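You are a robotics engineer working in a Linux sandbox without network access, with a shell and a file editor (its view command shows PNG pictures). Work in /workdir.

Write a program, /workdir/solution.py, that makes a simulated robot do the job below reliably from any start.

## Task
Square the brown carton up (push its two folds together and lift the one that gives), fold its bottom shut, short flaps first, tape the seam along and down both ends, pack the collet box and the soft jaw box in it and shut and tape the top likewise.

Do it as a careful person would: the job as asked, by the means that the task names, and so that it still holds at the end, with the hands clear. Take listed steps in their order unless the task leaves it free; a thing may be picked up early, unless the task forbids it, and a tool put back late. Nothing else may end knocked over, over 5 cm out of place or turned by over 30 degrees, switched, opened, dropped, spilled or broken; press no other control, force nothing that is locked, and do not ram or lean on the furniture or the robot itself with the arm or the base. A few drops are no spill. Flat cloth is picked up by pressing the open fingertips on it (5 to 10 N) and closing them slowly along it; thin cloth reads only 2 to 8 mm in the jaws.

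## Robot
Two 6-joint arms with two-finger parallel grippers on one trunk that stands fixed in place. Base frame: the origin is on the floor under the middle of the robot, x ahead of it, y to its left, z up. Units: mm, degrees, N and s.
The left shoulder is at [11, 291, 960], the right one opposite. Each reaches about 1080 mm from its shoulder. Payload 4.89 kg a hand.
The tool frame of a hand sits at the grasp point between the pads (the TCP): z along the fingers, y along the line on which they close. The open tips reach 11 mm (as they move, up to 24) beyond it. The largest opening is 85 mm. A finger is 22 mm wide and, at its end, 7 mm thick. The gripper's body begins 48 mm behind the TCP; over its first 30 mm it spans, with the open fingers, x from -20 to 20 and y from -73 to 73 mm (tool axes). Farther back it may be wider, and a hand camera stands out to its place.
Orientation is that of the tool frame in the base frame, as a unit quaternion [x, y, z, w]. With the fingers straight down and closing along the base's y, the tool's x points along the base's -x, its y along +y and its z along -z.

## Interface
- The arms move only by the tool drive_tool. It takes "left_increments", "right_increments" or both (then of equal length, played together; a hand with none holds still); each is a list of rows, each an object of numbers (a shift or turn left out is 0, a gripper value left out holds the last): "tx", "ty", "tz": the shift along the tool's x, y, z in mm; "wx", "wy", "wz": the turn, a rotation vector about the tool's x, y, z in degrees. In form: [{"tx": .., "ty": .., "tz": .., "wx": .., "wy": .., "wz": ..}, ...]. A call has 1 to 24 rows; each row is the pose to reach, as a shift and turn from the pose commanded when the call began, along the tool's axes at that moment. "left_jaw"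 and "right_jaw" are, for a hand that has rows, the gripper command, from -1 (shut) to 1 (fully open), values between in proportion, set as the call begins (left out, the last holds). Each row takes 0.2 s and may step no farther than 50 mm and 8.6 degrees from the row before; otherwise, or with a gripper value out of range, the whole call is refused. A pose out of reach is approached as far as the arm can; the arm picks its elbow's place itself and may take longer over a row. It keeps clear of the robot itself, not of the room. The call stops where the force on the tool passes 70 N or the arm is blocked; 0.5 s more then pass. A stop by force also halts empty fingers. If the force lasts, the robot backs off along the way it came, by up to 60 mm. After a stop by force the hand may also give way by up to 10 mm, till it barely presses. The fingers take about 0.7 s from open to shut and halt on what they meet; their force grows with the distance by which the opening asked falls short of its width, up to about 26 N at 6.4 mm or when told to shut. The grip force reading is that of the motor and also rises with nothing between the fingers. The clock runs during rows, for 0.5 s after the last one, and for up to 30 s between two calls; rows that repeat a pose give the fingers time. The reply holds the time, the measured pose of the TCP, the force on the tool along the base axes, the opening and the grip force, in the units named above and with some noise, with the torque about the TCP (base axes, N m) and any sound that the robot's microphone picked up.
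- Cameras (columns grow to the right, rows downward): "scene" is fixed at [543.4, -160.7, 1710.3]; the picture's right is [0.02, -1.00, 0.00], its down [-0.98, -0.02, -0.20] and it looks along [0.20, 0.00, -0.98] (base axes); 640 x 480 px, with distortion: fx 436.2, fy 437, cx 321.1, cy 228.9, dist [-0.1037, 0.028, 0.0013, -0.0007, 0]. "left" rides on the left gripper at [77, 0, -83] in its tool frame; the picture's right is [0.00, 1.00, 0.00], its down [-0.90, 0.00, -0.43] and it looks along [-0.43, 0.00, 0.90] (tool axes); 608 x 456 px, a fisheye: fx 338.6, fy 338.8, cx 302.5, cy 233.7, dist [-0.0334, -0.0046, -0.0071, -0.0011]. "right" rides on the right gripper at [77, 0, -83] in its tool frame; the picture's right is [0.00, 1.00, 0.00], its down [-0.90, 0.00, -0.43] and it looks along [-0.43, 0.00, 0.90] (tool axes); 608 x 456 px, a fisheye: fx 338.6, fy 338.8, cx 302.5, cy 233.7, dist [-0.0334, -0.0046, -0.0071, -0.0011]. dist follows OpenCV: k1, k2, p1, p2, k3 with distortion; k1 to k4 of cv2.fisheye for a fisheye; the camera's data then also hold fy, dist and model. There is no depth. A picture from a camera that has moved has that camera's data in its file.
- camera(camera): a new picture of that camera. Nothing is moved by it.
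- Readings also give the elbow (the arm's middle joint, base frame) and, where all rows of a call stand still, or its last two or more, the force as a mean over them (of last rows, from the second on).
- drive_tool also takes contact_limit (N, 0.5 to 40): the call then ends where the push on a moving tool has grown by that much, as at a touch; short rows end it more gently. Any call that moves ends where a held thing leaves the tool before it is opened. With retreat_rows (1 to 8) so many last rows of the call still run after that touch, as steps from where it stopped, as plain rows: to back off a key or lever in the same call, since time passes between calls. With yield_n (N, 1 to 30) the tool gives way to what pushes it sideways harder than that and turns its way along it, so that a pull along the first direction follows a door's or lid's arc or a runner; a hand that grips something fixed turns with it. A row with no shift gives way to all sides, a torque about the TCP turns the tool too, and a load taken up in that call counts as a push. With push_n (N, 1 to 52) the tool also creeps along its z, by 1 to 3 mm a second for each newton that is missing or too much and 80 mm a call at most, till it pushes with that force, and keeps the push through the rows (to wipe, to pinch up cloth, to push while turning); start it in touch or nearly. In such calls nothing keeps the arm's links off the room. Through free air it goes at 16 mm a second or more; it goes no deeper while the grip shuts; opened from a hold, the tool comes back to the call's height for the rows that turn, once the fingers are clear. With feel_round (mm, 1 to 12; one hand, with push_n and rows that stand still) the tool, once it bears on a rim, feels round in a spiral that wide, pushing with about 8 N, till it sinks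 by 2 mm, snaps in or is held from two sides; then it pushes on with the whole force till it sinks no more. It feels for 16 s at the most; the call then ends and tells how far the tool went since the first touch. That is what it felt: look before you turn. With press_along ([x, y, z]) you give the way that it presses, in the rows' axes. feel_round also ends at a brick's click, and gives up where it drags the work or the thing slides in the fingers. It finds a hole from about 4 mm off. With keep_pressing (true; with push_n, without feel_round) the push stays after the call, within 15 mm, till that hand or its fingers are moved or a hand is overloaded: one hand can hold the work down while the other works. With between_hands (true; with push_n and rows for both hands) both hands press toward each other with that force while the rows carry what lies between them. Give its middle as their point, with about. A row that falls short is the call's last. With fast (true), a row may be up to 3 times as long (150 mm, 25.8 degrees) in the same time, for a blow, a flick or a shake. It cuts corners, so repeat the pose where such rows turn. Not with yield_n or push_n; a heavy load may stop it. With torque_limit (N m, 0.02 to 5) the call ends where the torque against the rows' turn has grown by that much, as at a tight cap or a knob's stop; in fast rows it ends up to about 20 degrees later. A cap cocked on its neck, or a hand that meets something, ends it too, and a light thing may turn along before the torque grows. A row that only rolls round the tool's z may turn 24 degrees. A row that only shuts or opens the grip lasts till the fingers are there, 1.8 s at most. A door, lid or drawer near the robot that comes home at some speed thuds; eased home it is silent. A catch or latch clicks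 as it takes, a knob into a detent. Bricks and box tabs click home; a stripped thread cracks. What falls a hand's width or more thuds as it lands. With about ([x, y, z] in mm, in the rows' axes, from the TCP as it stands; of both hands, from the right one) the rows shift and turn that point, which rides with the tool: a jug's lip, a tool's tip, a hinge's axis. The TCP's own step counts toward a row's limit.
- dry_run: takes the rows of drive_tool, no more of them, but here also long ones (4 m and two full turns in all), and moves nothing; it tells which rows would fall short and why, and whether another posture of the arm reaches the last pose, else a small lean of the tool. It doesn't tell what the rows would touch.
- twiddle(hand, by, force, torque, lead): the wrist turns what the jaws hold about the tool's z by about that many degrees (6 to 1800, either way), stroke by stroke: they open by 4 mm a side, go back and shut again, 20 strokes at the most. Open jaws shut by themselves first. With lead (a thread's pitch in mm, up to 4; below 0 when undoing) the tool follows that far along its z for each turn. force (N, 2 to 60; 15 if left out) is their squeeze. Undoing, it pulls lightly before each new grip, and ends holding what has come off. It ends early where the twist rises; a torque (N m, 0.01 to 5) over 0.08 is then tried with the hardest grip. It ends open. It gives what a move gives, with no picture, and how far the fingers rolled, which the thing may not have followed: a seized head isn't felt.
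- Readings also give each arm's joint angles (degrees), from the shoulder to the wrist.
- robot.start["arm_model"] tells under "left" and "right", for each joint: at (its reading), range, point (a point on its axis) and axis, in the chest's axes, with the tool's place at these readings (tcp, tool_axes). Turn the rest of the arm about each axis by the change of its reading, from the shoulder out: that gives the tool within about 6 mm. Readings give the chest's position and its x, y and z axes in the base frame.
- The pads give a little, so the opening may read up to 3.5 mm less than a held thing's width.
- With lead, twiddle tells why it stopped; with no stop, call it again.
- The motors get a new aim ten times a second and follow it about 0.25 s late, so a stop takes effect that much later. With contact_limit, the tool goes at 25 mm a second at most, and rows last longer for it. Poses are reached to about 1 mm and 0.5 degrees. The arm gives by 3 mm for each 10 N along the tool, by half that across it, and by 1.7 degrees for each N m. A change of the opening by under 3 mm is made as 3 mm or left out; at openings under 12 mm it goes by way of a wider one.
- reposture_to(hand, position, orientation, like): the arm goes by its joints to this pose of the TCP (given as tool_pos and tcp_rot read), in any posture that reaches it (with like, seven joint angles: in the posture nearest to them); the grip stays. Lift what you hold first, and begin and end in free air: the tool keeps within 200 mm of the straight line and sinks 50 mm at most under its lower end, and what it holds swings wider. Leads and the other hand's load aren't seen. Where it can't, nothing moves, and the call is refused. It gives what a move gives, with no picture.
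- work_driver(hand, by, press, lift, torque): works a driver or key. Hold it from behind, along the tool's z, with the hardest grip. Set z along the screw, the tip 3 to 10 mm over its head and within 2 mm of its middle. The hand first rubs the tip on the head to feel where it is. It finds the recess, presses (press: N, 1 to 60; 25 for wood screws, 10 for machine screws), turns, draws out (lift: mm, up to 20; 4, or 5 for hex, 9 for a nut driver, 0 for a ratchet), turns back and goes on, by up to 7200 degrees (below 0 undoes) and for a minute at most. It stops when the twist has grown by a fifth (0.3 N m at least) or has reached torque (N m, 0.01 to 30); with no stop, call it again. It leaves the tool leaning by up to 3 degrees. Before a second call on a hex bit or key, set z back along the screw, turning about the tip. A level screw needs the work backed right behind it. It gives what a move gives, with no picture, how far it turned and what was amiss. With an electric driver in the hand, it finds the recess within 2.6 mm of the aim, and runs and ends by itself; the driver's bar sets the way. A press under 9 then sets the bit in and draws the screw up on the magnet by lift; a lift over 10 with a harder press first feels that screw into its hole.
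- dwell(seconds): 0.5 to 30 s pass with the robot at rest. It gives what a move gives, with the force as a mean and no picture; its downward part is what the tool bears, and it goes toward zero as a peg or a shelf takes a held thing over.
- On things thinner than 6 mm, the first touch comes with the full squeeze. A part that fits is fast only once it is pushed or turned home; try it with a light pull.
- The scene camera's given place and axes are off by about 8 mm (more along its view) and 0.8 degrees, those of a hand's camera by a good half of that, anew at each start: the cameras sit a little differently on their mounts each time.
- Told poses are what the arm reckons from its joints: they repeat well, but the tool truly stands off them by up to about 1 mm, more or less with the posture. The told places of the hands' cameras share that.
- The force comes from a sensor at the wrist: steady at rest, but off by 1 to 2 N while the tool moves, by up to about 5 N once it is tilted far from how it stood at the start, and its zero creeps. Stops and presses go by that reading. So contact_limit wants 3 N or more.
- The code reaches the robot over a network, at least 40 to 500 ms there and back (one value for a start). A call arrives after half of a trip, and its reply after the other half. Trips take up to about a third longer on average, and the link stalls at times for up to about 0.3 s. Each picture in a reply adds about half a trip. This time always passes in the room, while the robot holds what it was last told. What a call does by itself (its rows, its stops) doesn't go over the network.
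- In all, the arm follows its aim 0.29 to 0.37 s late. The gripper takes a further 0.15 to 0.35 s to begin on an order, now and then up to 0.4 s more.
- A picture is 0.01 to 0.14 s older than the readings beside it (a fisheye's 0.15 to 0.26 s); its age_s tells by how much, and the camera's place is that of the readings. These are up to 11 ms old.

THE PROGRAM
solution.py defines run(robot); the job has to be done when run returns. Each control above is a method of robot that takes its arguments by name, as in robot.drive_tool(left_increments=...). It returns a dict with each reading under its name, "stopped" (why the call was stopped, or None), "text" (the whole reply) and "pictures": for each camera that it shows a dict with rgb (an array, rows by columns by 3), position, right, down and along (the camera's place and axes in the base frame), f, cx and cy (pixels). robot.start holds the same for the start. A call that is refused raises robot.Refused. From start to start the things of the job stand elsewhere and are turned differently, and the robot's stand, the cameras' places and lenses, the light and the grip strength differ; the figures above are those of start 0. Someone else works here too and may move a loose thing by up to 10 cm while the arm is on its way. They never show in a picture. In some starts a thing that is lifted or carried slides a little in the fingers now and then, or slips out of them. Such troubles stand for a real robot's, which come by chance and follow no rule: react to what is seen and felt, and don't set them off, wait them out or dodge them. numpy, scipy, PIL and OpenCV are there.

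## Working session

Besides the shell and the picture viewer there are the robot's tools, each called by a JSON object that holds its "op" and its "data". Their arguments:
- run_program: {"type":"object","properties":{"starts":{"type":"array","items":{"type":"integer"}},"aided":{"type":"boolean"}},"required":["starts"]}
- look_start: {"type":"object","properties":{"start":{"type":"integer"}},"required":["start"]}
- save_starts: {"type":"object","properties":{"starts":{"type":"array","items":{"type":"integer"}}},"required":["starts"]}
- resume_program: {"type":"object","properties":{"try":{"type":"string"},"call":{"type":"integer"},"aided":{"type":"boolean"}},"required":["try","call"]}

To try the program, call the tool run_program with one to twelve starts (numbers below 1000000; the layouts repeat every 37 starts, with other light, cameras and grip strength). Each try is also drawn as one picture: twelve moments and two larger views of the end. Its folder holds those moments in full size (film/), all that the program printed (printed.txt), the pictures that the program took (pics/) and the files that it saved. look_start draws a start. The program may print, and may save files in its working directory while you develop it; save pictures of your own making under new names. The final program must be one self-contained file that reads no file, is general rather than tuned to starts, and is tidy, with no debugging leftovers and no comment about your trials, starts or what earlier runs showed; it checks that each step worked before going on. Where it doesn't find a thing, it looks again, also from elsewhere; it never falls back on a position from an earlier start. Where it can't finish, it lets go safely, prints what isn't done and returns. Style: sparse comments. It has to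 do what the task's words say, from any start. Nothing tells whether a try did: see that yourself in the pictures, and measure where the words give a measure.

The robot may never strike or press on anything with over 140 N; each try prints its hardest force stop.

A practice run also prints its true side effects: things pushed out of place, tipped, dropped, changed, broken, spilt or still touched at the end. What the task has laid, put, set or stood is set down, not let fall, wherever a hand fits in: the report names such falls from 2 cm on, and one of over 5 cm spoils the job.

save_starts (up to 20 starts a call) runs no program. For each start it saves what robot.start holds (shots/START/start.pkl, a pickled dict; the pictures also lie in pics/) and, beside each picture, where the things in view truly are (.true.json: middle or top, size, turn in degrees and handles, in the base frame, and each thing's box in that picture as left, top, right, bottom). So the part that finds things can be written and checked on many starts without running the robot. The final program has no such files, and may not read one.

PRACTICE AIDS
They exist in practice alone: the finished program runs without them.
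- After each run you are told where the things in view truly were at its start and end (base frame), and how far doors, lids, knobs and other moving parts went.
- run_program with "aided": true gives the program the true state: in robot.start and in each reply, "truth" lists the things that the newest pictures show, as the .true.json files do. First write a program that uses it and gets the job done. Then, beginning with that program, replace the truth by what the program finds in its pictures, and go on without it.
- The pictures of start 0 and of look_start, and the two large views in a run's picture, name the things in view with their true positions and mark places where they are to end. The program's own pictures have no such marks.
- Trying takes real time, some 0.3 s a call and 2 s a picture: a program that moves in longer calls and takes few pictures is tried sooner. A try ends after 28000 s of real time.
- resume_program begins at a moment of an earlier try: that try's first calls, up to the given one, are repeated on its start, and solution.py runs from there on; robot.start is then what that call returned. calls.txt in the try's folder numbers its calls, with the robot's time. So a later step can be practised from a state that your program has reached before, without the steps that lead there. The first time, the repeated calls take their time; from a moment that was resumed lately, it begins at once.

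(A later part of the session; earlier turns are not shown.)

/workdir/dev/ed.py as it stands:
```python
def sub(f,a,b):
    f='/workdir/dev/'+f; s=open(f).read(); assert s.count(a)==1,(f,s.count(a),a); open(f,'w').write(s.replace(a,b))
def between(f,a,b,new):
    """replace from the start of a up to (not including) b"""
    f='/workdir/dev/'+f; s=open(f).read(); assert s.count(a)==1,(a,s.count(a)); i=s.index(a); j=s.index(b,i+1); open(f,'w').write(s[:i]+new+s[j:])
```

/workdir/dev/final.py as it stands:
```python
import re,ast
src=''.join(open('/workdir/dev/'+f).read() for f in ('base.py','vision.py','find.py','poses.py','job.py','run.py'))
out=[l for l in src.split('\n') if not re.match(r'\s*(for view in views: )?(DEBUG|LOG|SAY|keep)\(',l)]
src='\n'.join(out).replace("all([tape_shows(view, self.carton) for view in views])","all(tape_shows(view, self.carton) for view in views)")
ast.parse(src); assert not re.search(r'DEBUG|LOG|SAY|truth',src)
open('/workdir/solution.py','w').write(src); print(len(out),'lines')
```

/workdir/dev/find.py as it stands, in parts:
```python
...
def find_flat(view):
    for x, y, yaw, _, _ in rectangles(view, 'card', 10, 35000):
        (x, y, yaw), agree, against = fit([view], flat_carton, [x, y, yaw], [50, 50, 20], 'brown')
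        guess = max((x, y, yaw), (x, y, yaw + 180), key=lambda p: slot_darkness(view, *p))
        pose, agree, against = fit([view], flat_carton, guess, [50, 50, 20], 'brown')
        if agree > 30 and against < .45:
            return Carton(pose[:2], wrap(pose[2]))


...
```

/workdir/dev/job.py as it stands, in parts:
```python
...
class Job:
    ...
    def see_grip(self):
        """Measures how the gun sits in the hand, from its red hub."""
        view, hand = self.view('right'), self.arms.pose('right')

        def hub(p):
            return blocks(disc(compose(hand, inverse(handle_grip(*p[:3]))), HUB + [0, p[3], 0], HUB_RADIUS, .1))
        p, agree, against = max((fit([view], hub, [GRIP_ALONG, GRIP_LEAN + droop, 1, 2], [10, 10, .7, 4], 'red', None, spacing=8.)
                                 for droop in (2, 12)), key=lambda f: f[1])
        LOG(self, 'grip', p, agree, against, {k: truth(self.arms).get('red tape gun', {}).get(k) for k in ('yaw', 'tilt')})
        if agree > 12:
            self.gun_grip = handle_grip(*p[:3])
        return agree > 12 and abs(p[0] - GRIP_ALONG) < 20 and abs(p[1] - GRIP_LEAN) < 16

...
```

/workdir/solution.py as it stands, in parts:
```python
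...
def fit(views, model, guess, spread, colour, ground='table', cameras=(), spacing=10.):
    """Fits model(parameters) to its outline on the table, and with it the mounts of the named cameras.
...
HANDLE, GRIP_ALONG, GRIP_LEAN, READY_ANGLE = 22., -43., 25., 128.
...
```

```bash
cd /workdir; python3 tmp/ver.py 065; cat runs/065_start312/printed.txt | tail -5; cat tmp/ver.py
```

```text
start312 2 pppppprrrlrrrrppppppllpllplppprrlrrrrprr
start313 2 pppppprrlrrrrppppppllpllplppprrlrrrrpr
start314 2 pppppprrrlrrrrppppppllpllplppprrlrrrrprr
start315 2 pppppprrrrlrrrrppppppllpllplppprrlrrrrpr
start316 2 pppppprrlrrrrppppppllpllplppprrlrrrrpr
start317 2 pppppprrrlrrrrppppppllpllplppprrlrrrrprr
start318 2 ppppprrlrrrrppppppllpllplplrprrlrrrrpr
start319 2 pppppprrrlrrrrppppppllpllplppprrlrrrrprr
start320 2 pppppprrrlrrrrppppppllpllplppprrrrlrrrrprr
start321 2 pppppprrrlrrrrpppppplllpllplppprrlrrrrprr
start322 2 pppppprrlrrrrppppppllpllplppprrlrrrrpr
start323 2 pppppprrrlrrrrppppppllpllplppprrlrrrrprr
The carton is packed and taped.
import sys,glob,os,cv2,numpy as np
rows=[]
for d in sorted(glob.glob(f'/workdir/runs/{sys.argv[1]}_*')):
    P=sorted((int(os.path.basename(f).split('_')[0]),os.path.basename(f).split('_')[1][:-4],f) for f in glob.glob(d+'/pics/*.png'))
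    P=[p for p in P if p[0]>0 and p[1]!='scene']
    ev=[];i=0
    while i<len(P):
        if i+1<len(P) and P[i][1]=='left' and P[i+1][1]=='right' and P[i+1][0]==P[i][0]+1: ev.append(('pair',P[i][2],P[i+1][2])); i+=2
        else: ev.append((P[i][1],P[i][2])); i+=1
    k=[e[0][0] for e in ev]; s=''.join(k)
    taped=[i for i in range(4,len(ev)) if s[i-4:i+1]=='rrrrp']
    top=taped[-1]
    ins=max(i for i in range(1,top) if s[i-1:i+2]=='plp')
    first_in=min(i for i in range(taped[0],ins) if s[i-1:i+2]=='pll')
    bottom=max(t for t in taped if t<first_in)
    ims=[cv2.imread(f) for f in (*ev[bottom][1:],ev[ins][1],*ev[top][1:])]
    row=np.hstack([cv2.resize(im[20:340,90:515],(255,192),interpolation=cv2.INTER_AREA) for im in ims])
    cv2.putText(row,d.split('start')[1],(2,14),0,.5,(255,255,255),2); rows.append(row)
    print(d.split('_')[1],len(taped),s[s.index('p'):])
for n in range(0,len(rows),6): cv2.imwrite(f'/workdir/tmp/ver{n//6}.png',np.vstack(rows[n:n+6]))
```

View /workdir/tmp/ver0.png

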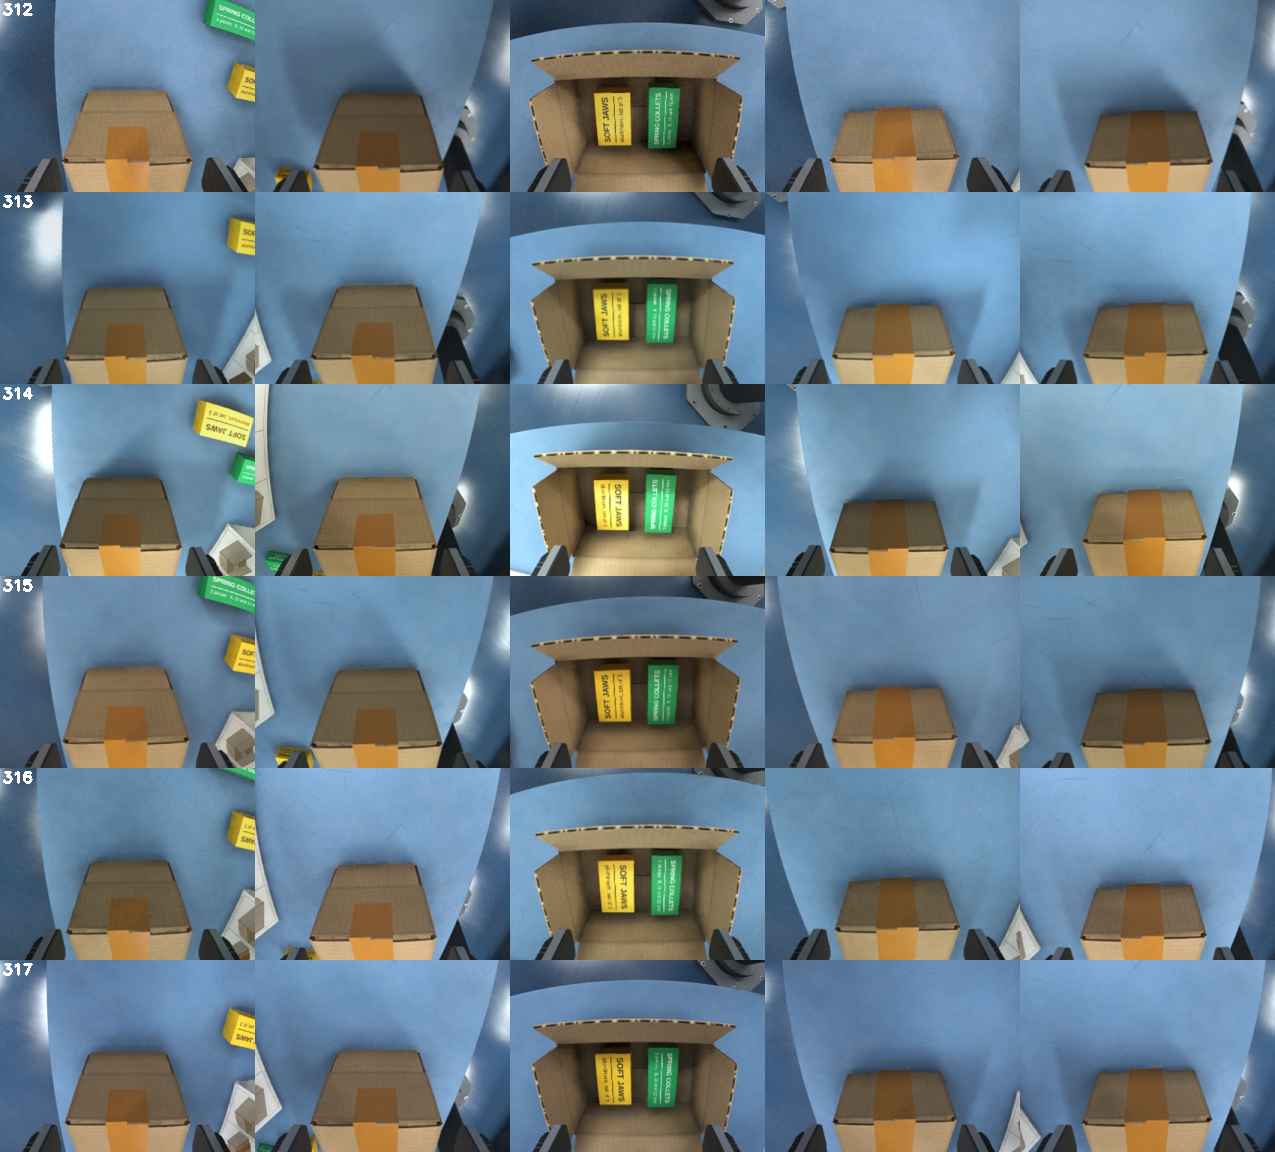

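View /workdir/tmp/ver1.png

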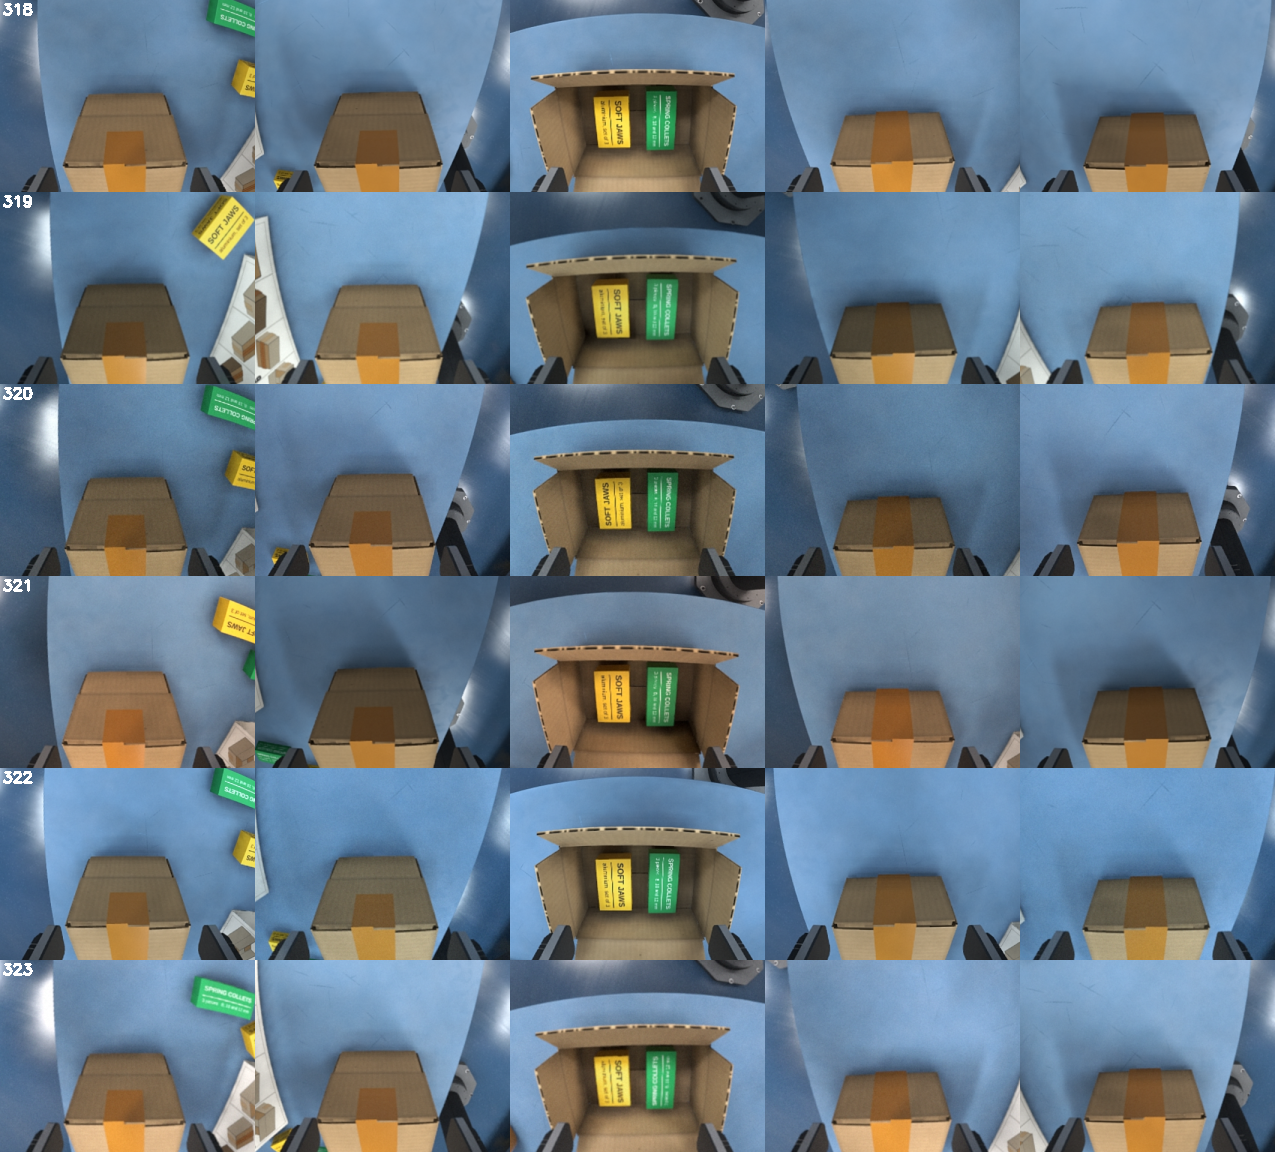

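```bash
cd /workdir; ls runs/065_start318/pics | sed 's/.json//;s/.png//' | sort -u | sort -n | tail -32 | tr '\n' ' '; echo; ls runs/065_start318; python3 - <<'E'
import glob,re,numpy as np
for d in sorted(glob.glob('/workdir/runs/045_*')+glob.glob('/workdir/runs/051_*')):
    try: L=open(d+'/log.txt').read().split('\n')
    except: continue
    out=[]
    for l in L:
        m=re.match(r'(gun|survey) t(\d+) .*\[([\d.-]+), ([\d.-]+), [\d.]+\] ([\d.-]+)',l)
        if m: out.append(f"t{m[2]}({float(m[3]):.0f},{float(m[4]):.0f},{float(m[5]):.0f})")
    print(d[-12:],' '.join(out)[:210])
E
```

```text
265_right 278_left 279_right 291_left 292_right 302_left 303_right 308_left 311_left 328_left 329_right 334_left 337_left 353_left 354_right 360_left 372_left 373_right 387_left 389_right 399_left 400_right 403_right 412_right 415_left 420_right 422_right 432_right 437_right 459_left 460_right 463_right 
calls.txt
film
film.png
pics
printed.txt
solution.py
045_start137 t326(1004,-447,55) t352(1041,-460,60) t380(1005,-447,54) t882(1012,-439,54) t926(1015,-436,53) t1073(964,-315,124) t1101(964,-315,124)
045_start200 t356(975,-245,74) t850(977,-243,73) t971(978,-239,72)
045_start201 t351(1109,-343,39) t382(1069,-344,28) t918(1071,-342,28) t968(1080,-338,29) t1105(1082,-337,29) t1135(1108,-343,40)
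045_start202 t319(1004,-235,55) t827(1006,-234,55) t954(1009,-231,55)
045_start203 t431(1117,-363,35) t460(1057,-333,34) t977(1082,-246,168) t996(1082,-246,168) t1016(1082,-246,168)
045_start204 t320(953,-328,67) t813(955,-327,67) t936(957,-324,67)
045_start205 t327(1004,-376,55) t864(1005,-377,55) t994(1006,-380,54)
045_start207 t370(1018,-285,60) t864(1020,-282,60) t987(1021,-282,60)
045_start209 
045_start210 t344(1039,-412,55) t372(1029,-412,50) t890(1031,-411,49) t1020(1033,-409,47) t1049(1039,-411,54)
045_start212 t314(1097,-246,57) t345(1060,-247,36)
/045_start97 
051_start222 t345(991,-352,50) t848(1029,-379,65) t877(993,-353,50) t1010(997,-349,50)
051_start223 t371(1075,-383,50) t401(1055,-384,38) t927(1057,-380,38) t1068(1056,-378,37) t1099(1074,-383,50)
051_start224 t328(982,-185,73) t870(983,-182,73) t1006(983,-182,73)
051_start225 t340(1046,-440,49) t368(1050,-382,95) t386(1012,-430,55) t890(1016,-427,55) t1013(1083,-336,54) t1042(1047,-440,49)
051_start226 t356(969,-341,55) t895(1020,-280,136) t914(1004,-327,97) t943(975,-334,54) t1066(975,-334,54)
051_start227 
051_start228 t387(1074,-396,47) t417(1055,-396,39) t970(1055,-395,39) t1000(1065,-367,72) t1030(1055,-396,38) t1161(1055,-396,39) t1190(1073,-396,47)
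051_start229 t327(1004,-376,55) t370(892,-374,120) t400(997,-329,96) t429(1011,-371,55) t924(1013,-367,55) t1056(1016,-364,56) t1083(1005,-377,55)
051_start230 t378(969,-344,63) t1044(972,-342,63) t1184(973,-340,63)
051_start231 t323(1009,-278,59) t844(1011,-277,59) t975(1012,-277,59)
051_start232 t376(1136,-383,35) t407(1076,-383,23) t935(1079,-378,24) t1072(1081,-375,25) t1103(1135,-381,35)
051_start233 t333(1039,-270,55) t991(1042,-265,55) t1022(1030,-270,51) t1163(1030,-270,51)
```

```bash
cd /workdir; grep -nE "^ *(38[3-9]|39[01])\b" runs/065_start318/calls.txt | cut -c1-200; head -3 runs/065_start318/calls.txt | cut -c1-200; tail -2 runs/065_start318/calls.txt | cut -c1-200; ls -la runs/065_start318/pics | grep -E " (38[0-9])_"
```

```text
383:383 935.8 s drive_tool
384:384 936.0 s camera
385:385 937.5 s dwell
386:386 939.0 s drive_tool
387:387 940.2 s drive_tool
388:388 941.2 s drive_tool
389:389 942.9 s drive_tool
390:390 944.2 s dwell
391:391 945.7 s drive_tool
1 3.6 s drive_tool
2 3.8 s camera
3 8.6 s drive_tool
409 992.1 s camera
410 998.3 s drive_tool
-rw-r--r-- 1 agent agent    275 Jan  1  1970 387_left.json
-rw-r--r-- 1 agent agent 355371 Jan  1  1970 387_left.png
-rw-r--r-- 1 agent agent    278 Jan  1  1970 389_right.json
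-rw-r--r-- 1 agent agent 316225 Jan  1  1970 389_right.png
```

```bash
cd /workdir; python3 - <<'E'
exec(open('/workdir/dev/ed.py').read())
sub('job.py',"""        p, agree, against = max((fit([view], hub, [GRIP_ALONG, GRIP_LEAN + droop, 1, 2], [10, 10, .7, 4], 'red', None, spacing=8.)
                                 for droop in (2, 12)), key=lambda f: f[1])
        LOG(self, 'grip', p, agree, against,""","""        p, agree, _ = max((fit([view], hub, [GRIP_ALONG, GRIP_LEAN + droop, 1, 2], [10, 10, .7, 4], 'red', None, spacing=8.)
                           for droop in (2, 12)), key=lambda f: f[1])
        LOG(self, 'grip', p, agree,""")
sub('find.py',"(x, y, yaw), agree, against = fit([view], flat_carton, [x, y, yaw], [50, 50, 20], 'brown')","x, y, yaw = fit([view], flat_carton, [x, y, yaw], [50, 50, 20], 'brown')[0]")
E
python3 dev/final.py; diff dev/final_065.py solution.py; cp solution.py dev/final_066.py
```

```text
1651 lines
588c588
<         (x, y, yaw), agree, against = fit([view], flat_carton, [x, y, yaw], [50, 50, 20], 'brown')
---
>         x, y, yaw = fit([view], flat_carton, [x, y, yaw], [50, 50, 20], 'brown')[0]
1548,1549c1548,1549
<         p, agree, against = max((fit([view], hub, [GRIP_ALONG, GRIP_LEAN + droop, 1, 2], [10, 10, .7, 4], 'red', None, spacing=8.)
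<                                  for droop in (2, 12)), key=lambda f: f[1])
---
>         p, agree, _ = max((fit([view], hub, [GRIP_ALONG, GRIP_LEAN + droop, 1, 2], [10, 10, .7, 4], 'red', None, spacing=8.)
>                            for droop in (2, 12)), key=lambda f: f[1])
```

{"op": "run_program", "data": {"starts": [324,325,326,327,328,329,330,331,332,333,334,335]}}

```text
start 324: the program ran to its end; ended at 1243 s after 525 calls; force stops 0; side effects: none; picture: runs/066_start324/film.png
truly, at the start (base frame, mm): brown carton middle [703.0, -188.0, 742.0], turned -40.0 degrees; collet box middle [546.0, -26.0, 758.0], turned 159.0 degrees; brown carton inside top [675.0, -222.0, 813.0], turned -40.0 degrees; soft jaw box middle [533.0, 109.0, 760.0], turned 46.0 degrees; brown carton left bottom flap middle [628.0, -232.0, 748.0], turned to 0.0 degrees (shut 90.0, open 0.0); brown carton front bottom flap middle [648.0, -254.0, 742.0], turned to 0.0 degrees (shut 90.0, open 0.0); brown carton back bottom flap middle [756.0, -344.0, 751.0], turned to 0.0 degrees (shut 90.0, open 0.0); brown carton left wall middle [680.0, -169.0, 748.0], turned to 2.0 degrees (shut 90.0, open 0.0); brown carton back wall middle [811.0, -277.0, 751.0], turned to 178.0 degrees (shut 90.0, open 0.0); brown carton left top flap middle [733.0, -105.0, 748.0], turned to 0.0 degrees (shut 90.0, open 0.0); brown carton front top flap middle [758.0, -121.0, 742.0], turned to 0.0 degrees (shut 90.0, open 0.0); brown carton back top flap middle [866.0, -210.0, 751.0], turned to 0.0 degrees (shut 90.0, open 0.0)
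truly, at the end (base frame, mm): brown carton middle [744.0, 15.0, 792.0], turned -45.0 degrees
truly, parts that move: brown carton left bottom flap turns from 90 (shut) to 0 (open) degrees: 0 at the start, 0 to 159.1 on the way, 89.7 at the end; brown carton front bottom flap turns from 90 (shut) to 0 (open) degrees: 0 at the start, 0 to 90.4 on the way, 90 at the end; brown carton back bottom flap turns from 90 (shut) to 0 (open) degrees: 0 at the start, 0 to 90.3 on the way, 90 at the end; brown carton left wall turns from 90 (shut) to 0 (open) degrees: 2 at the start, 2 to 135 on the way, 88.6 at the end; brown carton back wall turns from 90 (shut) to 0 (open) degrees: 178 at the start, 45 to 178 on the way, 91.4 at the end; brown carton left top flap turns from 90 (shut) to 0 (open) degrees: 0 at the start, 0 to 116.7 on the way, 89.9 at the end; brown carton front top flap turns from 90 (shut) to 0 (open) degrees: 0 at the start, -40.7 to 90.3 on the way, 90.2 at the end; brown carton back top flap turns from 90 (shut) to 0 (open) degrees: 0 at the start, -49.8 to 90.3 on the way, 90.1 at the end
The carton is packed and taped.

start 325: the program ran to its end; ended at 1080 s after 413 calls; force stops 0; side effects: none; picture: runs/066_start325/film.png
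truly, at the start (base frame, mm): brown carton middle [709.0, -82.0, 742.0], turned -26.0 degrees; collet box middle [575.0, 49.0, 758.0], turned 111.0 degrees; brown carton inside top [689.0, -122.0, 813.0], turned -26.0 degrees; soft jaw box middle [568.0, 212.0, 760.0], turned -10.0 degrees; brown carton left bottom flap middle [646.0, -143.0, 748.0], turned to 0.0 degrees (shut 90.0, open 0.0); brown carton front bottom flap middle [671.0, -159.0, 742.0], turned to 0.0 degrees (shut 90.0, open 0.0); brown carton left wall middle [682.0, -69.0, 748.0], turned to 2.0 degrees (shut 90.0, open 0.0); brown carton back bottom flap middle [797.0, -221.0, 751.0], turned to 0.0 degrees (shut 90.0, open 0.0); brown carton left top flap middle [718.0, 5.0, 748.0], turned to 0.0 degrees (shut 90.0, open 0.0); brown carton back wall middle [835.0, -143.0, 751.0], turned to 178.0 degrees (shut 90.0, open 0.0); brown carton front top flap middle [747.0, -4.0, 742.0], turned to 0.0 degrees (shut 90.0, open 0.0); brown carton back top flap middle [873.0, -66.0, 751.0], turned to 0.0 degrees (shut 90.0, open 0.0)
truly, at the end (base frame, mm): brown carton middle [749.0, 20.0, 792.0], turned -46.0 degrees
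truly, parts that move: brown carton left bottom flap turns from 90 (shut) to 0 (open) degrees: 0 at the start, 0 to 157.9 on the way, 89.7 at the end; brown carton front bottom flap turns from 90 (shut) to 0 (open) degrees: 0 at the start, 0 to 90.4 on the way, 90 at the end; brown carton left wall turns from 90 (shut) to 0 (open) degrees: 2 at the start, 2 to 135 on the way, 89.1 at the end; brown carton back bottom flap turns from 90 (shut) to 0 (open) degrees: 0 at the start, 0 to 90.3 on the way, 90 at the end; brown carton left top flap turns from 90 (shut) to 0 (open) degrees: 0 at the start, 0 to 117.1 on the way, 89.9 at the end; brown carton back wall turns from 90 (shut) to 0 (open) degrees: 178 at the start, 45 to 178 on the way, 90.9 at the end; brown carton front top flap turns from 90 (shut) to 0 (open) degrees: 0 at the start, -42.1 to 90.3 on the way, 90.2 at the end; brown carton back top flap turns from 90 (shut) to 0 (open) degrees: 0 at the start, -49 to 90.3 on the way, 90 at the end
The carton is packed and taped.

start 326: the program ran to its end; ended at 1104 s after 447 calls; force stops 0; side effects: none; picture: runs/066_start326/film.png
truly, at the start (base frame, mm): brown carton middle [668.0, -169.0, 742.0], turned -33.0 degrees; collet box middle [520.0, 4.0, 758.0], turned -23.0 degrees; brown carton inside top [644.0, -207.0, 813.0], turned -33.0 degrees; soft jaw box middle [650.0, 87.0, 760.0], turned -120.0 degrees; brown carton left top flap middle [687.0, -84.0, 748.0], turned to 0.0 degrees (shut 90.0, open 0.0); brown carton left bottom flap middle [598.0, -223.0, 748.0], turned to 0.0 degrees (shut 90.0, open 0.0); brown carton front bottom flap middle [622.0, -242.0, 742.0], turned to 0.0 degrees (shut 90.0,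 open 0.0); brown carton front top flap middle [715.0, -97.0, 742.0], turned to 0.0 degrees (shut 90.0, open 0.0); brown carton back bottom flap middle [740.0, -318.0, 751.0], turned to 0.0 degrees (shut 90.0, open 0.0); brown carton left wall middle [643.0, -153.0, 748.0], turned to 2.0 degrees (shut 90.0, open 0.0); leaflet middle [965.0, 145.0, 873.0], turned -38.0 degrees
truly, at the end (base frame, mm): brown carton middle [725.0, -18.0, 792.0], turned -45.0 degrees
truly, parts that move: brown carton left top flap turns from 90 (shut) to 0 (open) degrees: 0 at the start, 0 to 117.4 on the way, 89.7 at the end; brown carton left bottom flap turns from 90 (shut) to 0 (open) degrees: 0 at the start, 0 to 150.3 on the way, 89.7 at the end; brown carton front bottom flap turns from 90 (shut) to 0 (open) degrees: 0 at the start, 0 to 90.3 on the way, 90 at the end; brown carton front top flap turns from 90 (shut) to 0 (open) degrees: 0 at the start, -51.3 to 90.1 on the way, 90 at the end; brown carton back bottom flap turns from 90 (shut) to 0 (open) degrees: 0 at the start, 0 to 90.3 on the way, 90 at the end; brown carton left wall turns from 90 (shut) to 0 (open) degrees: 2 at the start, 2 to 135 on the way, 87.9 at the end; brown carton back wall turns from 90 (shut) to 0 (open) degrees: 178 at the start, 45 to 178 on the way, 92.1 at the end; brown carton back top flap turns from 90 (shut) to 0 (open) degrees: 0 at the start, -40.7 to 90.1 on the way, 89.9 at the end
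The carton is packed and taped.

start 327: the program ran to its end; ended at 1245 s after 491 calls; force stops 0; side effects: none; picture: runs/066_start327/film.png
truly, at the start (base frame, mm): brown carton middle [765.0, -285.0, 742.0], turned -26.0 degrees; collet box middle [636.0, -112.0, 758.0], turned 119.0 degrees; brown carton inside top [745.0, -325.0, 813.0], turned -26.0 degrees; soft jaw box middle [667.0, 36.0, 760.0], turned 138.0 degrees; brown carton left bottom flap middle [701.0, -345.0, 748.0], turned to 0.0 degrees (shut 90.0, open 0.0); brown carton front bottom flap middle [727.0, -362.0, 742.0], turned to 0.0 degrees (shut 90.0, open 0.0); brown carton left wall middle [738.0, -271.0, 748.0], turned to 2.0 degrees (shut 90.0, open 0.0); brown carton left top flap middle [774.0, -198.0, 748.0], turned to 0.0 degrees (shut 90.0, open 0.0); brown carton front top flap middle [803.0, -207.0, 742.0], turned to 0.0 degrees (shut 90.0, open 0.0); brown carton back bottom flap middle [852.0, -424.0, 751.0], turned to 0.0 degrees (shut 90.0, open 0.0)
truly, at the end (base frame, mm): brown carton middle [685.0, -1.0, 792.0], turned -45.0 degrees
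truly, parts that move: brown carton left bottom flap turns from 90 (shut) to 0 (open) degrees: 0 at the start, 0 to 152.3 on the way, 89.7 at the end; brown carton front bottom flap turns from 90 (shut) to 0 (open) degrees: 0 at the start, 0 to 90.4 on the way, 90 at the end; brown carton left wall turns from 90 (shut) to 0 (open) degrees: 2 at the start, 2 to 135 on the way, 87.9 at the end; brown carton left top flap turns from 90 (shut) to 0 (open) degrees: 0 at the start, 0 to 118.1 on the way, 89.8 at the end; brown carton front top flap turns from 90 (shut) to 0 (open) degrees: 0 at the start, -44.7 to 90.2 on the way, 90.2 at the end; brown carton back bottom flap turns from 90 (shut) to 0 (open) degrees: 0 at the start, 0 to 90.3 on the way, 90 at the end; brown carton back top flap turns from 90 (shut) to 0 (open) degrees: 0 at the start, -45.7 to 90.3 on the way, 90.1 at the end; brown carton back wall turns from 90 (shut) to 0 (open) degrees: 178 at the start, 45 to 178 on the way, 92.1 at the end
The carton is packed and taped.

start 328: the program ran to its end; ended at 1163 s after 468 calls; force stops 0; side effects: none; picture: runs/066_start328/film.png
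truly, at the start (base frame, mm): brown carton middle [755.0, -193.0, 742.0], turned -33.0 degrees; collet box middle [674.0, 10.0, 758.0], turned -143.0 degrees; brown carton inside top [731.0, -231.0, 813.0], turned -33.0 degrees; soft jaw box middle [730.0, 138.0, 760.0], turned 114.0 degrees; brown carton left bottom flap middle [685.0, -246.0, 748.0], turned to 0.0 degrees (shut 90.0, open 0.0); brown carton front bottom flap middle [708.0, -266.0, 742.0], turned to 0.0 degrees (shut 90.0, open 0.0); brown carton back bottom flap middle [826.0, -342.0, 751.0], turned to 0.0 degrees (shut 90.0, open 0.0); brown carton left wall middle [729.0, -177.0, 748.0], turned to 2.0 degrees (shut 90.0, open 0.0); brown carton back wall middle [872.0, -269.0, 751.0], turned to 178.0 degrees (shut 90.0, open 0.0); brown carton left top flap middle [774.0, -108.0, 748.0], turned to 0.0 degrees (shut 90.0, open 0.0); brown carton front top flap middle [801.0, -121.0, 742.0], turned to 0.0 degrees (shut 90.0, open 0.0); brown carton back top flap middle [919.0, -196.0, 751.0], turned to 0.0 degrees (shut 90.0, open 0.0)
truly, at the end (base frame, mm): brown carton middle [745.0, 13.0, 792.0], turned -46.0 degrees
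truly, parts that move: brown carton left bottom flap turns from 90 (shut) to 0 (open) degrees: 0 at the start, 0 to 148.7 on the way, 89.7 at the end; brown carton front bottom flap turns from 90 (shut) to 0 (open) degrees: 0 at the start, 0 to 90.3 on the way, 90 at the end; brown carton back bottom flap turns from 90 (shut) to 0 (open) degrees: 0 at the start, 0 to 90.4 on the way, 90 at the end; brown carton left wall turns from 90 (shut) to 0 (open) degrees: 2 at the start, 2 to 135 on the way, 88.1 at the end; brown carton back wall turns from 90 (shut) to 0 (open) degrees: 178 at the start, 45 to 178 on the way, 91.9 at the end; brown carton left top flap turns from 90 (shut) to 0 (open) degrees: 0 at the start, 0 to 117.8 on the way, 89.9 at the end; brown carton front top flap turns from 90 (shut) to 0 (open) degrees: 0 at the start, -41.5 to 90.3 on the way, 90.2 at the end; brown carton back top flap turns from 90 (shut) to 0 (open) degrees: 0 at the start, -49.1 to 90.3 on the way, 90.1 at the end
The carton is packed and taped.

start 329: the program ran to its end; ended at 1317 s after 529 calls; force stops 0; side effects: none; picture: runs/066_start329/film.png
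truly, at the start (base frame, mm): brown carton middle [793.0, -106.0, 742.0], turned -73.0 degrees; collet box middle [553.0, -34.0, 758.0], turned 121.0 degrees; brown carton inside top [751.0, -119.0, 813.0], turned -73.0 degrees; soft jaw box middle [672.0, 106.0, 760.0], turned -85.0 degrees; brown carton back bottom flap middle [752.0, -265.0, 751.0], turned to 0.0 degrees (shut 90.0, open 0.0); brown carton back wall middle [834.0, -240.0, 751.0], turned to 178.0 degrees (shut 90.0, open 0.0); brown carton front bottom flap middle [711.0, -132.0, 742.0], turned to 0.0 degrees (shut 90.0, open 0.0); brown carton left bottom flap middle [706.0, -102.0, 748.0], turned to 0.0 degrees (shut 90.0, open 0.0); brown carton back top flap middle [917.0, -215.0, 751.0], turned to 0.0 degrees (shut 90.0, open 0.0); brown carton left wall middle [785.0, -77.0, 748.0], turned to 2.0 degrees (shut 90.0, open 0.0); brown carton front top flap middle [876.0, -81.0, 742.0], turned to 0.0 degrees (shut 90.0, open 0.0); brown carton left top flap middle [863.0, -53.0, 748.0], turned to 0.0 degrees (shut 90.0, open 0.0)
truly, at the end (base frame, mm): brown carton middle [717.0, -8.0, 792.0], turned -45.0 degrees
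truly, parts that move: brown carton back bottom flap turns from 90 (shut) to 0 (open) degrees: 0 at the start, 0 to 90.3 on the way, 90 at the end; brown carton back wall turns from 90 (shut) to 0 (open) degrees: 178 at the start, 45 to 178 on the way, 92.6 at the end; brown carton front bottom flap turns from 90 (shut) to 0 (open) degrees: 0 at the start, 0 to 90.3 on the way, 90 at the end; brown carton left bottom flap turns from 90 (shut) to 0 (open) degrees: 0 at the start, 0 to 146.8 on the way, 89.7 at the end; brown carton back top flap turns from 90 (shut) to 0 (open) degrees: 0 at the start, -49.4 to 90.3 on the way, 90.1 at the end; brown carton left wall turns from 90 (shut) to 0 (open) degrees: 2 at the start, 2 to 135 on the way, 87.4 at the end; brown carton front top flap turns from 90 (shut) to 0 (open) degrees: 0 at the start, -42.3 to 90.3 on the way, 90.2 at the end; brown carton left top flap turns from 90 (shut) to 0 (open) degrees: 0 at the start, 0 to 118.4 on the way, 89.9 at the end
The carton is packed and taped.

start 330: the program ran to its end; ended at 1206 s after 524 calls; force stops 0; side effects: none; picture: runs/066_start330/film.png
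truly, at the start (base frame, mm): collet box middle [620.0, -30.0, 758.0], turned 3.0 degrees; brown carton inside top [797.0, -145.0, 813.0], turned -57.0 degrees; soft jaw box middle [716.0, 56.0, 760.0], turned 103.0 degrees; brown carton front bottom flap middle [762.0, -167.0, 742.0], turned to 0.0 degrees (shut 90.0, open 0.0); brown carton left bottom flap middle [749.0, -140.0, 748.0], turned to 0.0 degrees (shut 90.0, open 0.0); brown carton back bottom flap middle [837.0, -285.0, 751.0], turned to 0.0 degrees (shut 90.0, open 0.0); brown carton left wall middle [818.0, -95.0, 748.0], turned to 2.0 degrees (shut 90.0, open 0.0)
truly, at the end (base frame, mm): brown carton middle [743.0, 15.0, 792.0], turned -44.0 degrees; collet box middle [669.0, -8.0, 765.0], turned 47.0 degrees; soft jaw box middle [728.0, -61.0, 767.0], turned 47.0 degrees
truly, parts that move: brown carton front bottom flap turns from 90 (shut) to 0 (open) degrees: 0 at the start, 0 to 90.3 on the way, 90 at the end; brown carton left bottom flap turns from 90 (shut) to 0 (open) degrees: 0 at the start, 0 to 147.8 on the way, 89.7 at the end; brown carton back bottom flap turns from 90 (shut) to 0 (open) degrees: 0 at the start, 0 to 90.3 on the way, 90 at the end; brown carton left wall turns from 90 (shut) to 0 (open) degrees: 2 at the start, 2 to 135 on the way, 87.7 at the end; brown carton left top flap turns from 90 (shut) to 0 (open) degrees: 0 at the start, 0 to 115.6 on the way, 88.5 at the end; brown carton front top flap turns from 90 (shut) to 0 (open) degrees: 0 at the start, -41.7 to 86.9 on the way, 50.4 at the end; brown carton back wall turns from 90 (shut) to 0 (open) degrees: 178 at the start, 45 to 178 on the way, 92.3 at the end; brown carton back top flap turns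 from 90 (shut) to 0 (open) degrees: 0 at the start, -48.4 to 87.3 on the way, 50.3 at the end
Stopped, since a thing lies out of reach. Not done: tape the top, put the tape gun back.

start 331: the program ran to its end; ended at 978 s after 417 calls; force stops 0; side effects: none; picture: runs/066_start331/film.png
truly, at the start (base frame, mm): brown carton middle [753.0, -95.0, 742.0], turned -45.0 degrees; collet box middle [518.0, 109.0, 758.0], turned -49.0 degrees; brown carton inside top [722.0, -127.0, 813.0], turned -45.0 degrees; soft jaw box middle [581.0, -29.0, 760.0], turned -29.0 degrees; brown carton back bottom flap middle [791.0, -255.0, 751.0], turned to 0.0 degrees (shut 90.0, open 0.0); brown carton front bottom flap middle [692.0, -157.0, 742.0], turned to 0.0 degrees (shut 90.0, open 0.0); brown carton back wall middle [852.0, -194.0, 751.0], turned to 178.0 degrees (shut 90.0, open 0.0); brown carton left bottom flap middle [673.0, -132.0, 748.0], turned to 0.0 degrees (shut 90.0, open 0.0); brown carton left wall middle [732.0, -74.0, 748.0], turned to 2.0 degrees (shut 90.0, open 0.0); brown carton left top flap middle [790.0, -16.0, 748.0], turned to 0.0 degrees (shut 90.0, open 0.0); brown carton back top flap middle [913.0, -133.0, 751.0], turned to 0.0 degrees (shut 90.0, open 0.0); red tape gun middle [1039.0, -341.0, 769.0], turned 55.0 degrees
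truly, at the end (base frame, mm): brown carton middle [743.0, 13.0, 792.0], turned -44.0 degrees
truly, parts that move: brown carton back bottom flap turns from 90 (shut) to 0 (open) degrees: 0 at the start, 0 to 90.4 on the way, 90 at the end; brown carton front bottom flap turns from 90 (shut) to 0 (open) degrees: 0 at the start, 0 to 90.4 on the way, 90 at the end; brown carton back wall turns from 90 (shut) to 0 (open) degrees: 178 at the start, 45 to 178 on the way, 92.4 at the end; brown carton left bottom flap turns from 90 (shut) to 0 (open) degrees: 0 at the start, 0 to 152.4 on the way, 89.7 at the end; brown carton left wall turns from 90 (shut) to 0 (open) degrees: 2 at the start, 2 to 135 on the way, 87.6 at the end; brown carton left top flap turns from 90 (shut) to 0 (open) degrees: 0 at the start, 0 to 115.5 on the way, 89.9 at the end; brown carton back top flap turns from 90 (shut) to 0 (open) degrees: 0 at the start, -49.8 to 90.3 on the way, 90.1 at the end; brown carton front top flap turns from 90 (shut) to 0 (open) degrees: 0 at the start, -41.5 to 90.3 on the way, 90.3 at the end
The carton is packed and taped.

start 332: the program ran to its end; ended at 1019 s after 435 calls; force stops 0; side effects: none; picture: runs/066_start332/film.png
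truly, at the start (base frame, mm): brown carton middle [755.0, -54.0, 742.0], turned -24.0 degrees; collet box middle [604.0, 108.0, 758.0], turned 41.0 degrees; brown carton inside top [737.0, -94.0, 813.0], turned -24.0 degrees; soft jaw box middle [715.0, 205.0, 760.0], turned -174.0 degrees; brown carton left bottom flap middle [694.0, -117.0, 748.0], turned to 0.0 degrees (shut 90.0, open 0.0); brown carton front bottom flap middle [720.0, -132.0, 742.0], turned to 0.0 degrees (shut 90.0, open 0.0); brown carton left wall middle [728.0, -41.0, 748.0], turned to 2.0 degrees (shut 90.0, open 0.0); brown carton back bottom flap middle [848.0, -190.0, 751.0], turned to 0.0 degrees (shut 90.0, open 0.0); brown carton back wall middle [883.0, -111.0, 751.0], turned to 178.0 degrees (shut 90.0, open 0.0); brown carton left top flap middle [762.0, 34.0, 748.0], turned to 0.0 degrees (shut 90.0, open 0.0); brown carton front top flap middle [791.0, 25.0, 742.0], turned to 0.0 degrees (shut 90.0, open 0.0); brown carton back top flap middle [918.0, -32.0, 751.0], turned to 0.0 degrees (shut 90.0, open 0.0); leaflet middle [1011.0, 207.0, 873.0], turned -52.0 degrees
truly, at the end (base frame, mm): brown carton middle [714.0, 113.0, 792.0], turned -44.0 degrees
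truly, parts that move: brown carton left bottom flap turns from 90 (shut) to 0 (open) degrees: 0 at the start, 0 to 150.8 on the way, 89.7 at the end; brown carton front bottom flap turns from 90 (shut) to 0 (open) degrees: 0 at the start, 0 to 90.3 on the way, 90 at the end; brown carton left wall turns from 90 (shut) to 0 (open) degrees: 2 at the start, 2 to 135 on the way, 87.8 at the end; brown carton back bottom flap turns from 90 (shut) to 0 (open) degrees: 0 at the start, 0 to 90.4 on the way, 90 at the end; brown carton back wall turns from 90 (shut) to 0 (open) degrees: 178 at the start, 45 to 178 on the way, 92.2 at the end; brown carton left top flap turns from 90 (shut) to 0 (open) degrees: 0 at the start, 0 to 117.4 on the way, 89.9 at the end; brown carton front top flap turns from 90 (shut) to 0 (open) degrees: 0 at the start, -43.5 to 90.2 on the way, 90.2 at the end; brown carton back top flap turns from 90 (shut) to 0 (open) degrees: 0 at the start, -47.7 to 90.3 on the way, 90.1 at the end
The carton is packed and taped.

start 333: the program ran to its end; ended at 1290 s after 418 calls; force stops 0; side effects: none; picture: runs/066_start333/film.png
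truly, at the start (base frame, mm): brown carton middle [745.0, -153.0, 742.0], turned -17.0 degrees; collet box middle [561.0, -58.0, 758.0], turned -160.0 degrees; brown carton inside top [732.0, -195.0, 813.0], turned -17.0 degrees; soft jaw box middle [651.0, 144.0, 760.0], turned 19.0 degrees; brown carton left top flap middle [740.0, -65.0, 748.0], turned to 0.0 degrees (shut 90.0, open 0.0); brown carton left bottom flap middle [692.0, -223.0, 748.0], turned to 0.0 degrees (shut 90.0, open 0.0); brown carton front top flap middle [770.0, -70.0, 742.0], turned to 0.0 degrees (shut 90.0, open 0.0); brown carton left wall middle [716.0, -144.0, 748.0], turned to 2.0 degrees (shut 90.0, open 0.0); brown carton front bottom flap middle [719.0, -235.0, 742.0], turned to 0.0 degrees (shut 90.0, open 0.0)
truly, at the end (base frame, mm): brown carton middle [587.0, -90.0, 861.0], turned -73.0 degrees; collet box middle [596.0, 329.0, 758.0], turned 44.0 degrees; brown carton inside top [655.0, -69.0, 906.0], turned -73.0 degrees; soft jaw box middle [672.0, 232.0, 760.0], turned -136.0 degrees
truly, parts that move: brown carton left top flap turns from 90 (shut) to 0 (open) degrees: 0 at the start, 0 to 0 on the way, 0 at the end; brown carton left bottom flap turns from 90 (shut) to 0 (open) degrees: 0 at the start, 0 to 152.9 on the way, 91.6 at the end; brown carton front top flap turns from 90 (shut) to 0 (open) degrees: 0 at the start, -0.9 to 1.8 on the way, 1.5 at the end; brown carton left wall turns from 90 (shut) to 0 (open) degrees: 2 at the start, 2 to 135 on the way, 87.3 at the end; brown carton front bottom flap turns from 90 (shut) to 0 (open) degrees: 0 at the start, -1.5 to 90.4 on the way, 90.2 at the end; brown carton back wall turns from 90 (shut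) to 0 (open) degrees: 178 at the start, 45 to 178 on the way, 92.7 at the end; brown carton back top flap turns from 90 (shut) to 0 (open) degrees: 0 at the start, -0.3 to 1.9 on the way, -0.2 at the end; brown carton back bottom flap turns from 90 (shut) to 0 (open) degrees: 0 at the start, -1.5 to 90.4 on the way, 90.2 at the end
Stopped, since the carton is not as it should be. Not done: turn it over, pack the boxes, fold the top, tape the top, put the tape gun back.

start 334: the program ran to its end; ended at 1130 s after 433 calls; force stops 0; side effects: none; picture: runs/066_start334/film.png
truly, at the start (base frame, mm): brown carton middle [756.0, -222.0, 742.0], turned -28.0 degrees; collet box middle [498.0, 45.0, 758.0], turned 177.0 degrees; brown carton inside top [734.0, -261.0, 813.0], turned -28.0 degrees; soft jaw box middle [653.0, -27.0, 760.0], turned -6.0 degrees; brown carton left bottom flap middle [690.0, -280.0, 748.0], turned to 0.0 degrees (shut 90.0, open 0.0); leaflet middle [929.0, 84.0, 873.0], turned -47.0 degrees; brown carton front bottom flap middle [715.0, -298.0, 742.0], turned to 0.0 degrees (shut 90.0, open 0.0); brown carton left wall middle [729.0, -208.0, 748.0], turned to 2.0 degrees (shut 90.0, open 0.0); brown carton back bottom flap middle [838.0, -364.0, 751.0], turned to 0.0 degrees (shut 90.0, open 0.0); brown carton left top flap middle [768.0, -135.0, 748.0], turned to 0.0 degrees (shut 90.0, open 0.0); brown carton front top flap middle [796.0, -146.0, 742.0], turned to 0.0 degrees (shut 90.0, open 0.0); brown carton back wall middle [879.0, -288.0, 751.0], turned to 178.0 degrees (shut 90.0, open 0.0)
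truly, at the end (base frame, mm): brown carton middle [684.0, -44.0, 792.0], turned -44.0 degrees
truly, parts that move: brown carton left bottom flap turns from 90 (shut) to 0 (open) degrees: 0 at the start, 0 to 152.6 on the way, 89.7 at the end; brown carton front bottom flap turns from 90 (shut) to 0 (open) degrees: 0 at the start, 0 to 90.4 on the way, 90 at the end; brown carton left wall turns from 90 (shut) to 0 (open) degrees: 2 at the start, 2 to 135 on the way, 87.9 at the end; brown carton back bottom flap turns from 90 (shut) to 0 (open) degrees: 0 at the start, 0 to 90.4 on the way, 90 at the end; brown carton left top flap turns from 90 (shut) to 0 (open) degrees: 0 at the start, 0 to 116.8 on the way, 89.9 at the end; brown carton front top flap turns from 90 (shut) to 0 (open) degrees: 0 at the start, -40.8 to 90.3 on the way, 90.3 at the end; brown carton back wall turns from 90 (shut) to 0 (open) degrees: 178 at the start, 45 to 178 on the way, 92.1 at the end; brown carton back top flap turns from 90 (shut) to 0 (open) degrees: 0 at the start, -50.7 to 90.3 on the way, 90.1 at the end
The carton is packed and taped.

start 335: the program ran to its end; ended at 916 s after 398 calls; force stops 0; side effects: none; picture: runs/066_start335/film.png
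truly, at the start (base frame, mm): brown carton middle [716.0, 44.0, 742.0], turned -37.0 degrees; collet box middle [540.0, 147.0, 758.0], turned 147.0 degrees; brown carton inside top [689.0, 9.0, 813.0], turned -37.0 degrees; soft jaw box middle [704.0, 347.0, 760.0], turned 162.0 degrees; brown carton front bottom flap middle [664.0, -24.0, 742.0], turned to 0.0 degrees (shut 90.0, open 0.0); brown carton left bottom flap middle [642.0, -3.0, 748.0], turned to 0.0 degrees (shut 90.0, open 0.0); brown carton back bottom flap middle [775.0, -110.0, 751.0], turned to 0.0 degrees (shut 90.0, open 0.0); brown carton left wall middle [692.0, 62.0, 748.0], turned to 2.0 degrees (shut 90.0, open 0.0); brown carton back wall middle [827.0, -41.0, 751.0], turned to 178.0 degrees (shut 90.0, open 0.0); brown carton left top flap middle [743.0, 128.0, 748.0], turned to 0.0 degrees (shut 90.0, open 0.0); brown carton front top flap middle [769.0, 113.0, 742.0], turned to 0.0 degrees (shut 90.0, open 0.0); brown carton back top flap middle [880.0, 27.0, 751.0], turned to 0.0 degrees (shut 90.0, open 0.0)
truly, at the end (base frame, mm): brown carton middle [694.0, 62.0, 792.0], turned -45.0 degrees
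truly, parts that move: brown carton front bottom flap turns from 90 (shut) to 0 (open) degrees: 0 at the start, 0 to 90.4 on the way, 90 at the end; brown carton left bottom flap turns from 90 (shut) to 0 (open) degrees: 0 at the start, 0 to 151.7 on the way, 89.7 at the end; brown carton back bottom flap turns from 90 (shut) to 0 (open) degrees: 0 at the start, 0 to 90.4 on the way, 90 at the end; brown carton left wall turns from 90 (shut) to 0 (open) degrees: 2 at the start, 2 to 135 on the way, 88.2 at the end; brown carton back wall turns from 90 (shut) to 0 (open) degrees: 178 at the start, 45 to 178 on the way, 91.8 at the end; brown carton left top flap turns from 90 (shut) to 0 (open) degrees: 0 at the start, 0 to 116.7 on the way, 89.8 at the end; brown carton front top flap turns from 90 (shut) to 0 (open) degrees: 0 at the start, -49.8 to 90.2 on the way, 90.1 at the end; brown carton back top flap turns from 90 (shut) to 0 (open) degrees: 0 at the start, -41.6 to 90.2 on the way, 90 at the end
The carton is packed and taped.
```

```bash
cd /workdir; ls runs/066_start330/pics | grep png | sort -n | tail -42 | tr '\n' ' '; echo; echo; ls runs/066_start333/pics | grep png | sort -n | tr '\n' ' '
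```

```text
405_right.png 420_left.png 421_right.png 431_left.png 432_right.png 435_right.png 447_right.png 455_right.png 462_right.png 467_scene.png 471_left.png 472_right.png 475_right.png 480_scene.png 484_left.png 485_right.png 488_right.png 493_scene.png 497_left.png 498_right.png 501_right.png 506_scene.png 510_left.png 511_right.png 514_right.png 521_right.png 526_scene.png 530_left.png 531_right.png 534_right.png 539_scene.png 543_left.png 544_right.png 547_right.png 552_scene.png 556_left.png 557_right.png 560_right.png 565_scene.png 569_left.png 570_right.png 573_right.png 

000_left.png 000_right.png 000_scene.png 002_scene.png 006_left.png 010_left.png 014_left.png 019_right.png 023_right.png 027_right.png 031_scene.png 032_scene.png 036_left.png 050_left.png 054_left.png 071_left.png 076_right.png 088_right.png 099_right.png 116_left.png 117_right.png 130_left.png 131_right.png 146_left.png 147_right.png 151_left.png 152_right.png 155_scene.png 158_left.png 159_right.png 162_scene.png 165_left.png 166_right.png 169_scene.png 174_scene.png 177_left.png 191_left.png 195_left.png 196_right.png 199_left.png 200_right.png 203_scene.png 206_left.png 207_right.png 209_scene.png 221_left.png 222_right.png 226_left.png 227_right.png 238_left.png 239_right.png 249_left.png 250_right.png 254_right.png 262_right.png 265_left.png 271_right.png 273_right.png 283_right.png 289_right.png 314_left.png 315_right.png 327_left.png 328_right.png 331_left.png 332_right.png 335_scene.png 338_left.png 339_right.png 341_scene.png 344_left.png 345_right.png 347_scene.png 352_scene.png 355_left.png 356_right.png 359_left.png 360_right.png 362_scene.png 365_left.png 366_right.png 368_scene.png 371_left.png 372_right.png 374_scene.png 379_scene.png 382_left.png 383_right.png 386_left.png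 387_right.png 389_scene.png 392_left.png 393_right.png 395_scene.png 398_left.png 399_right.png 401_scene.png 406_scene.png 409_left.png 410_right.png 413_left.png 414_right.png 416_scene.png 419_left.png 420_right.png 422_scene.png 425_left.png 426_right.png 428_scene.png 433_scene.png 436_left.png 437_right.png 440_left.png 441_right.png 443_scene.png 446_left.png 447_right.png 449_scene.png 452_left.png 453_right.png 455_scene.png 462_right.png 
```

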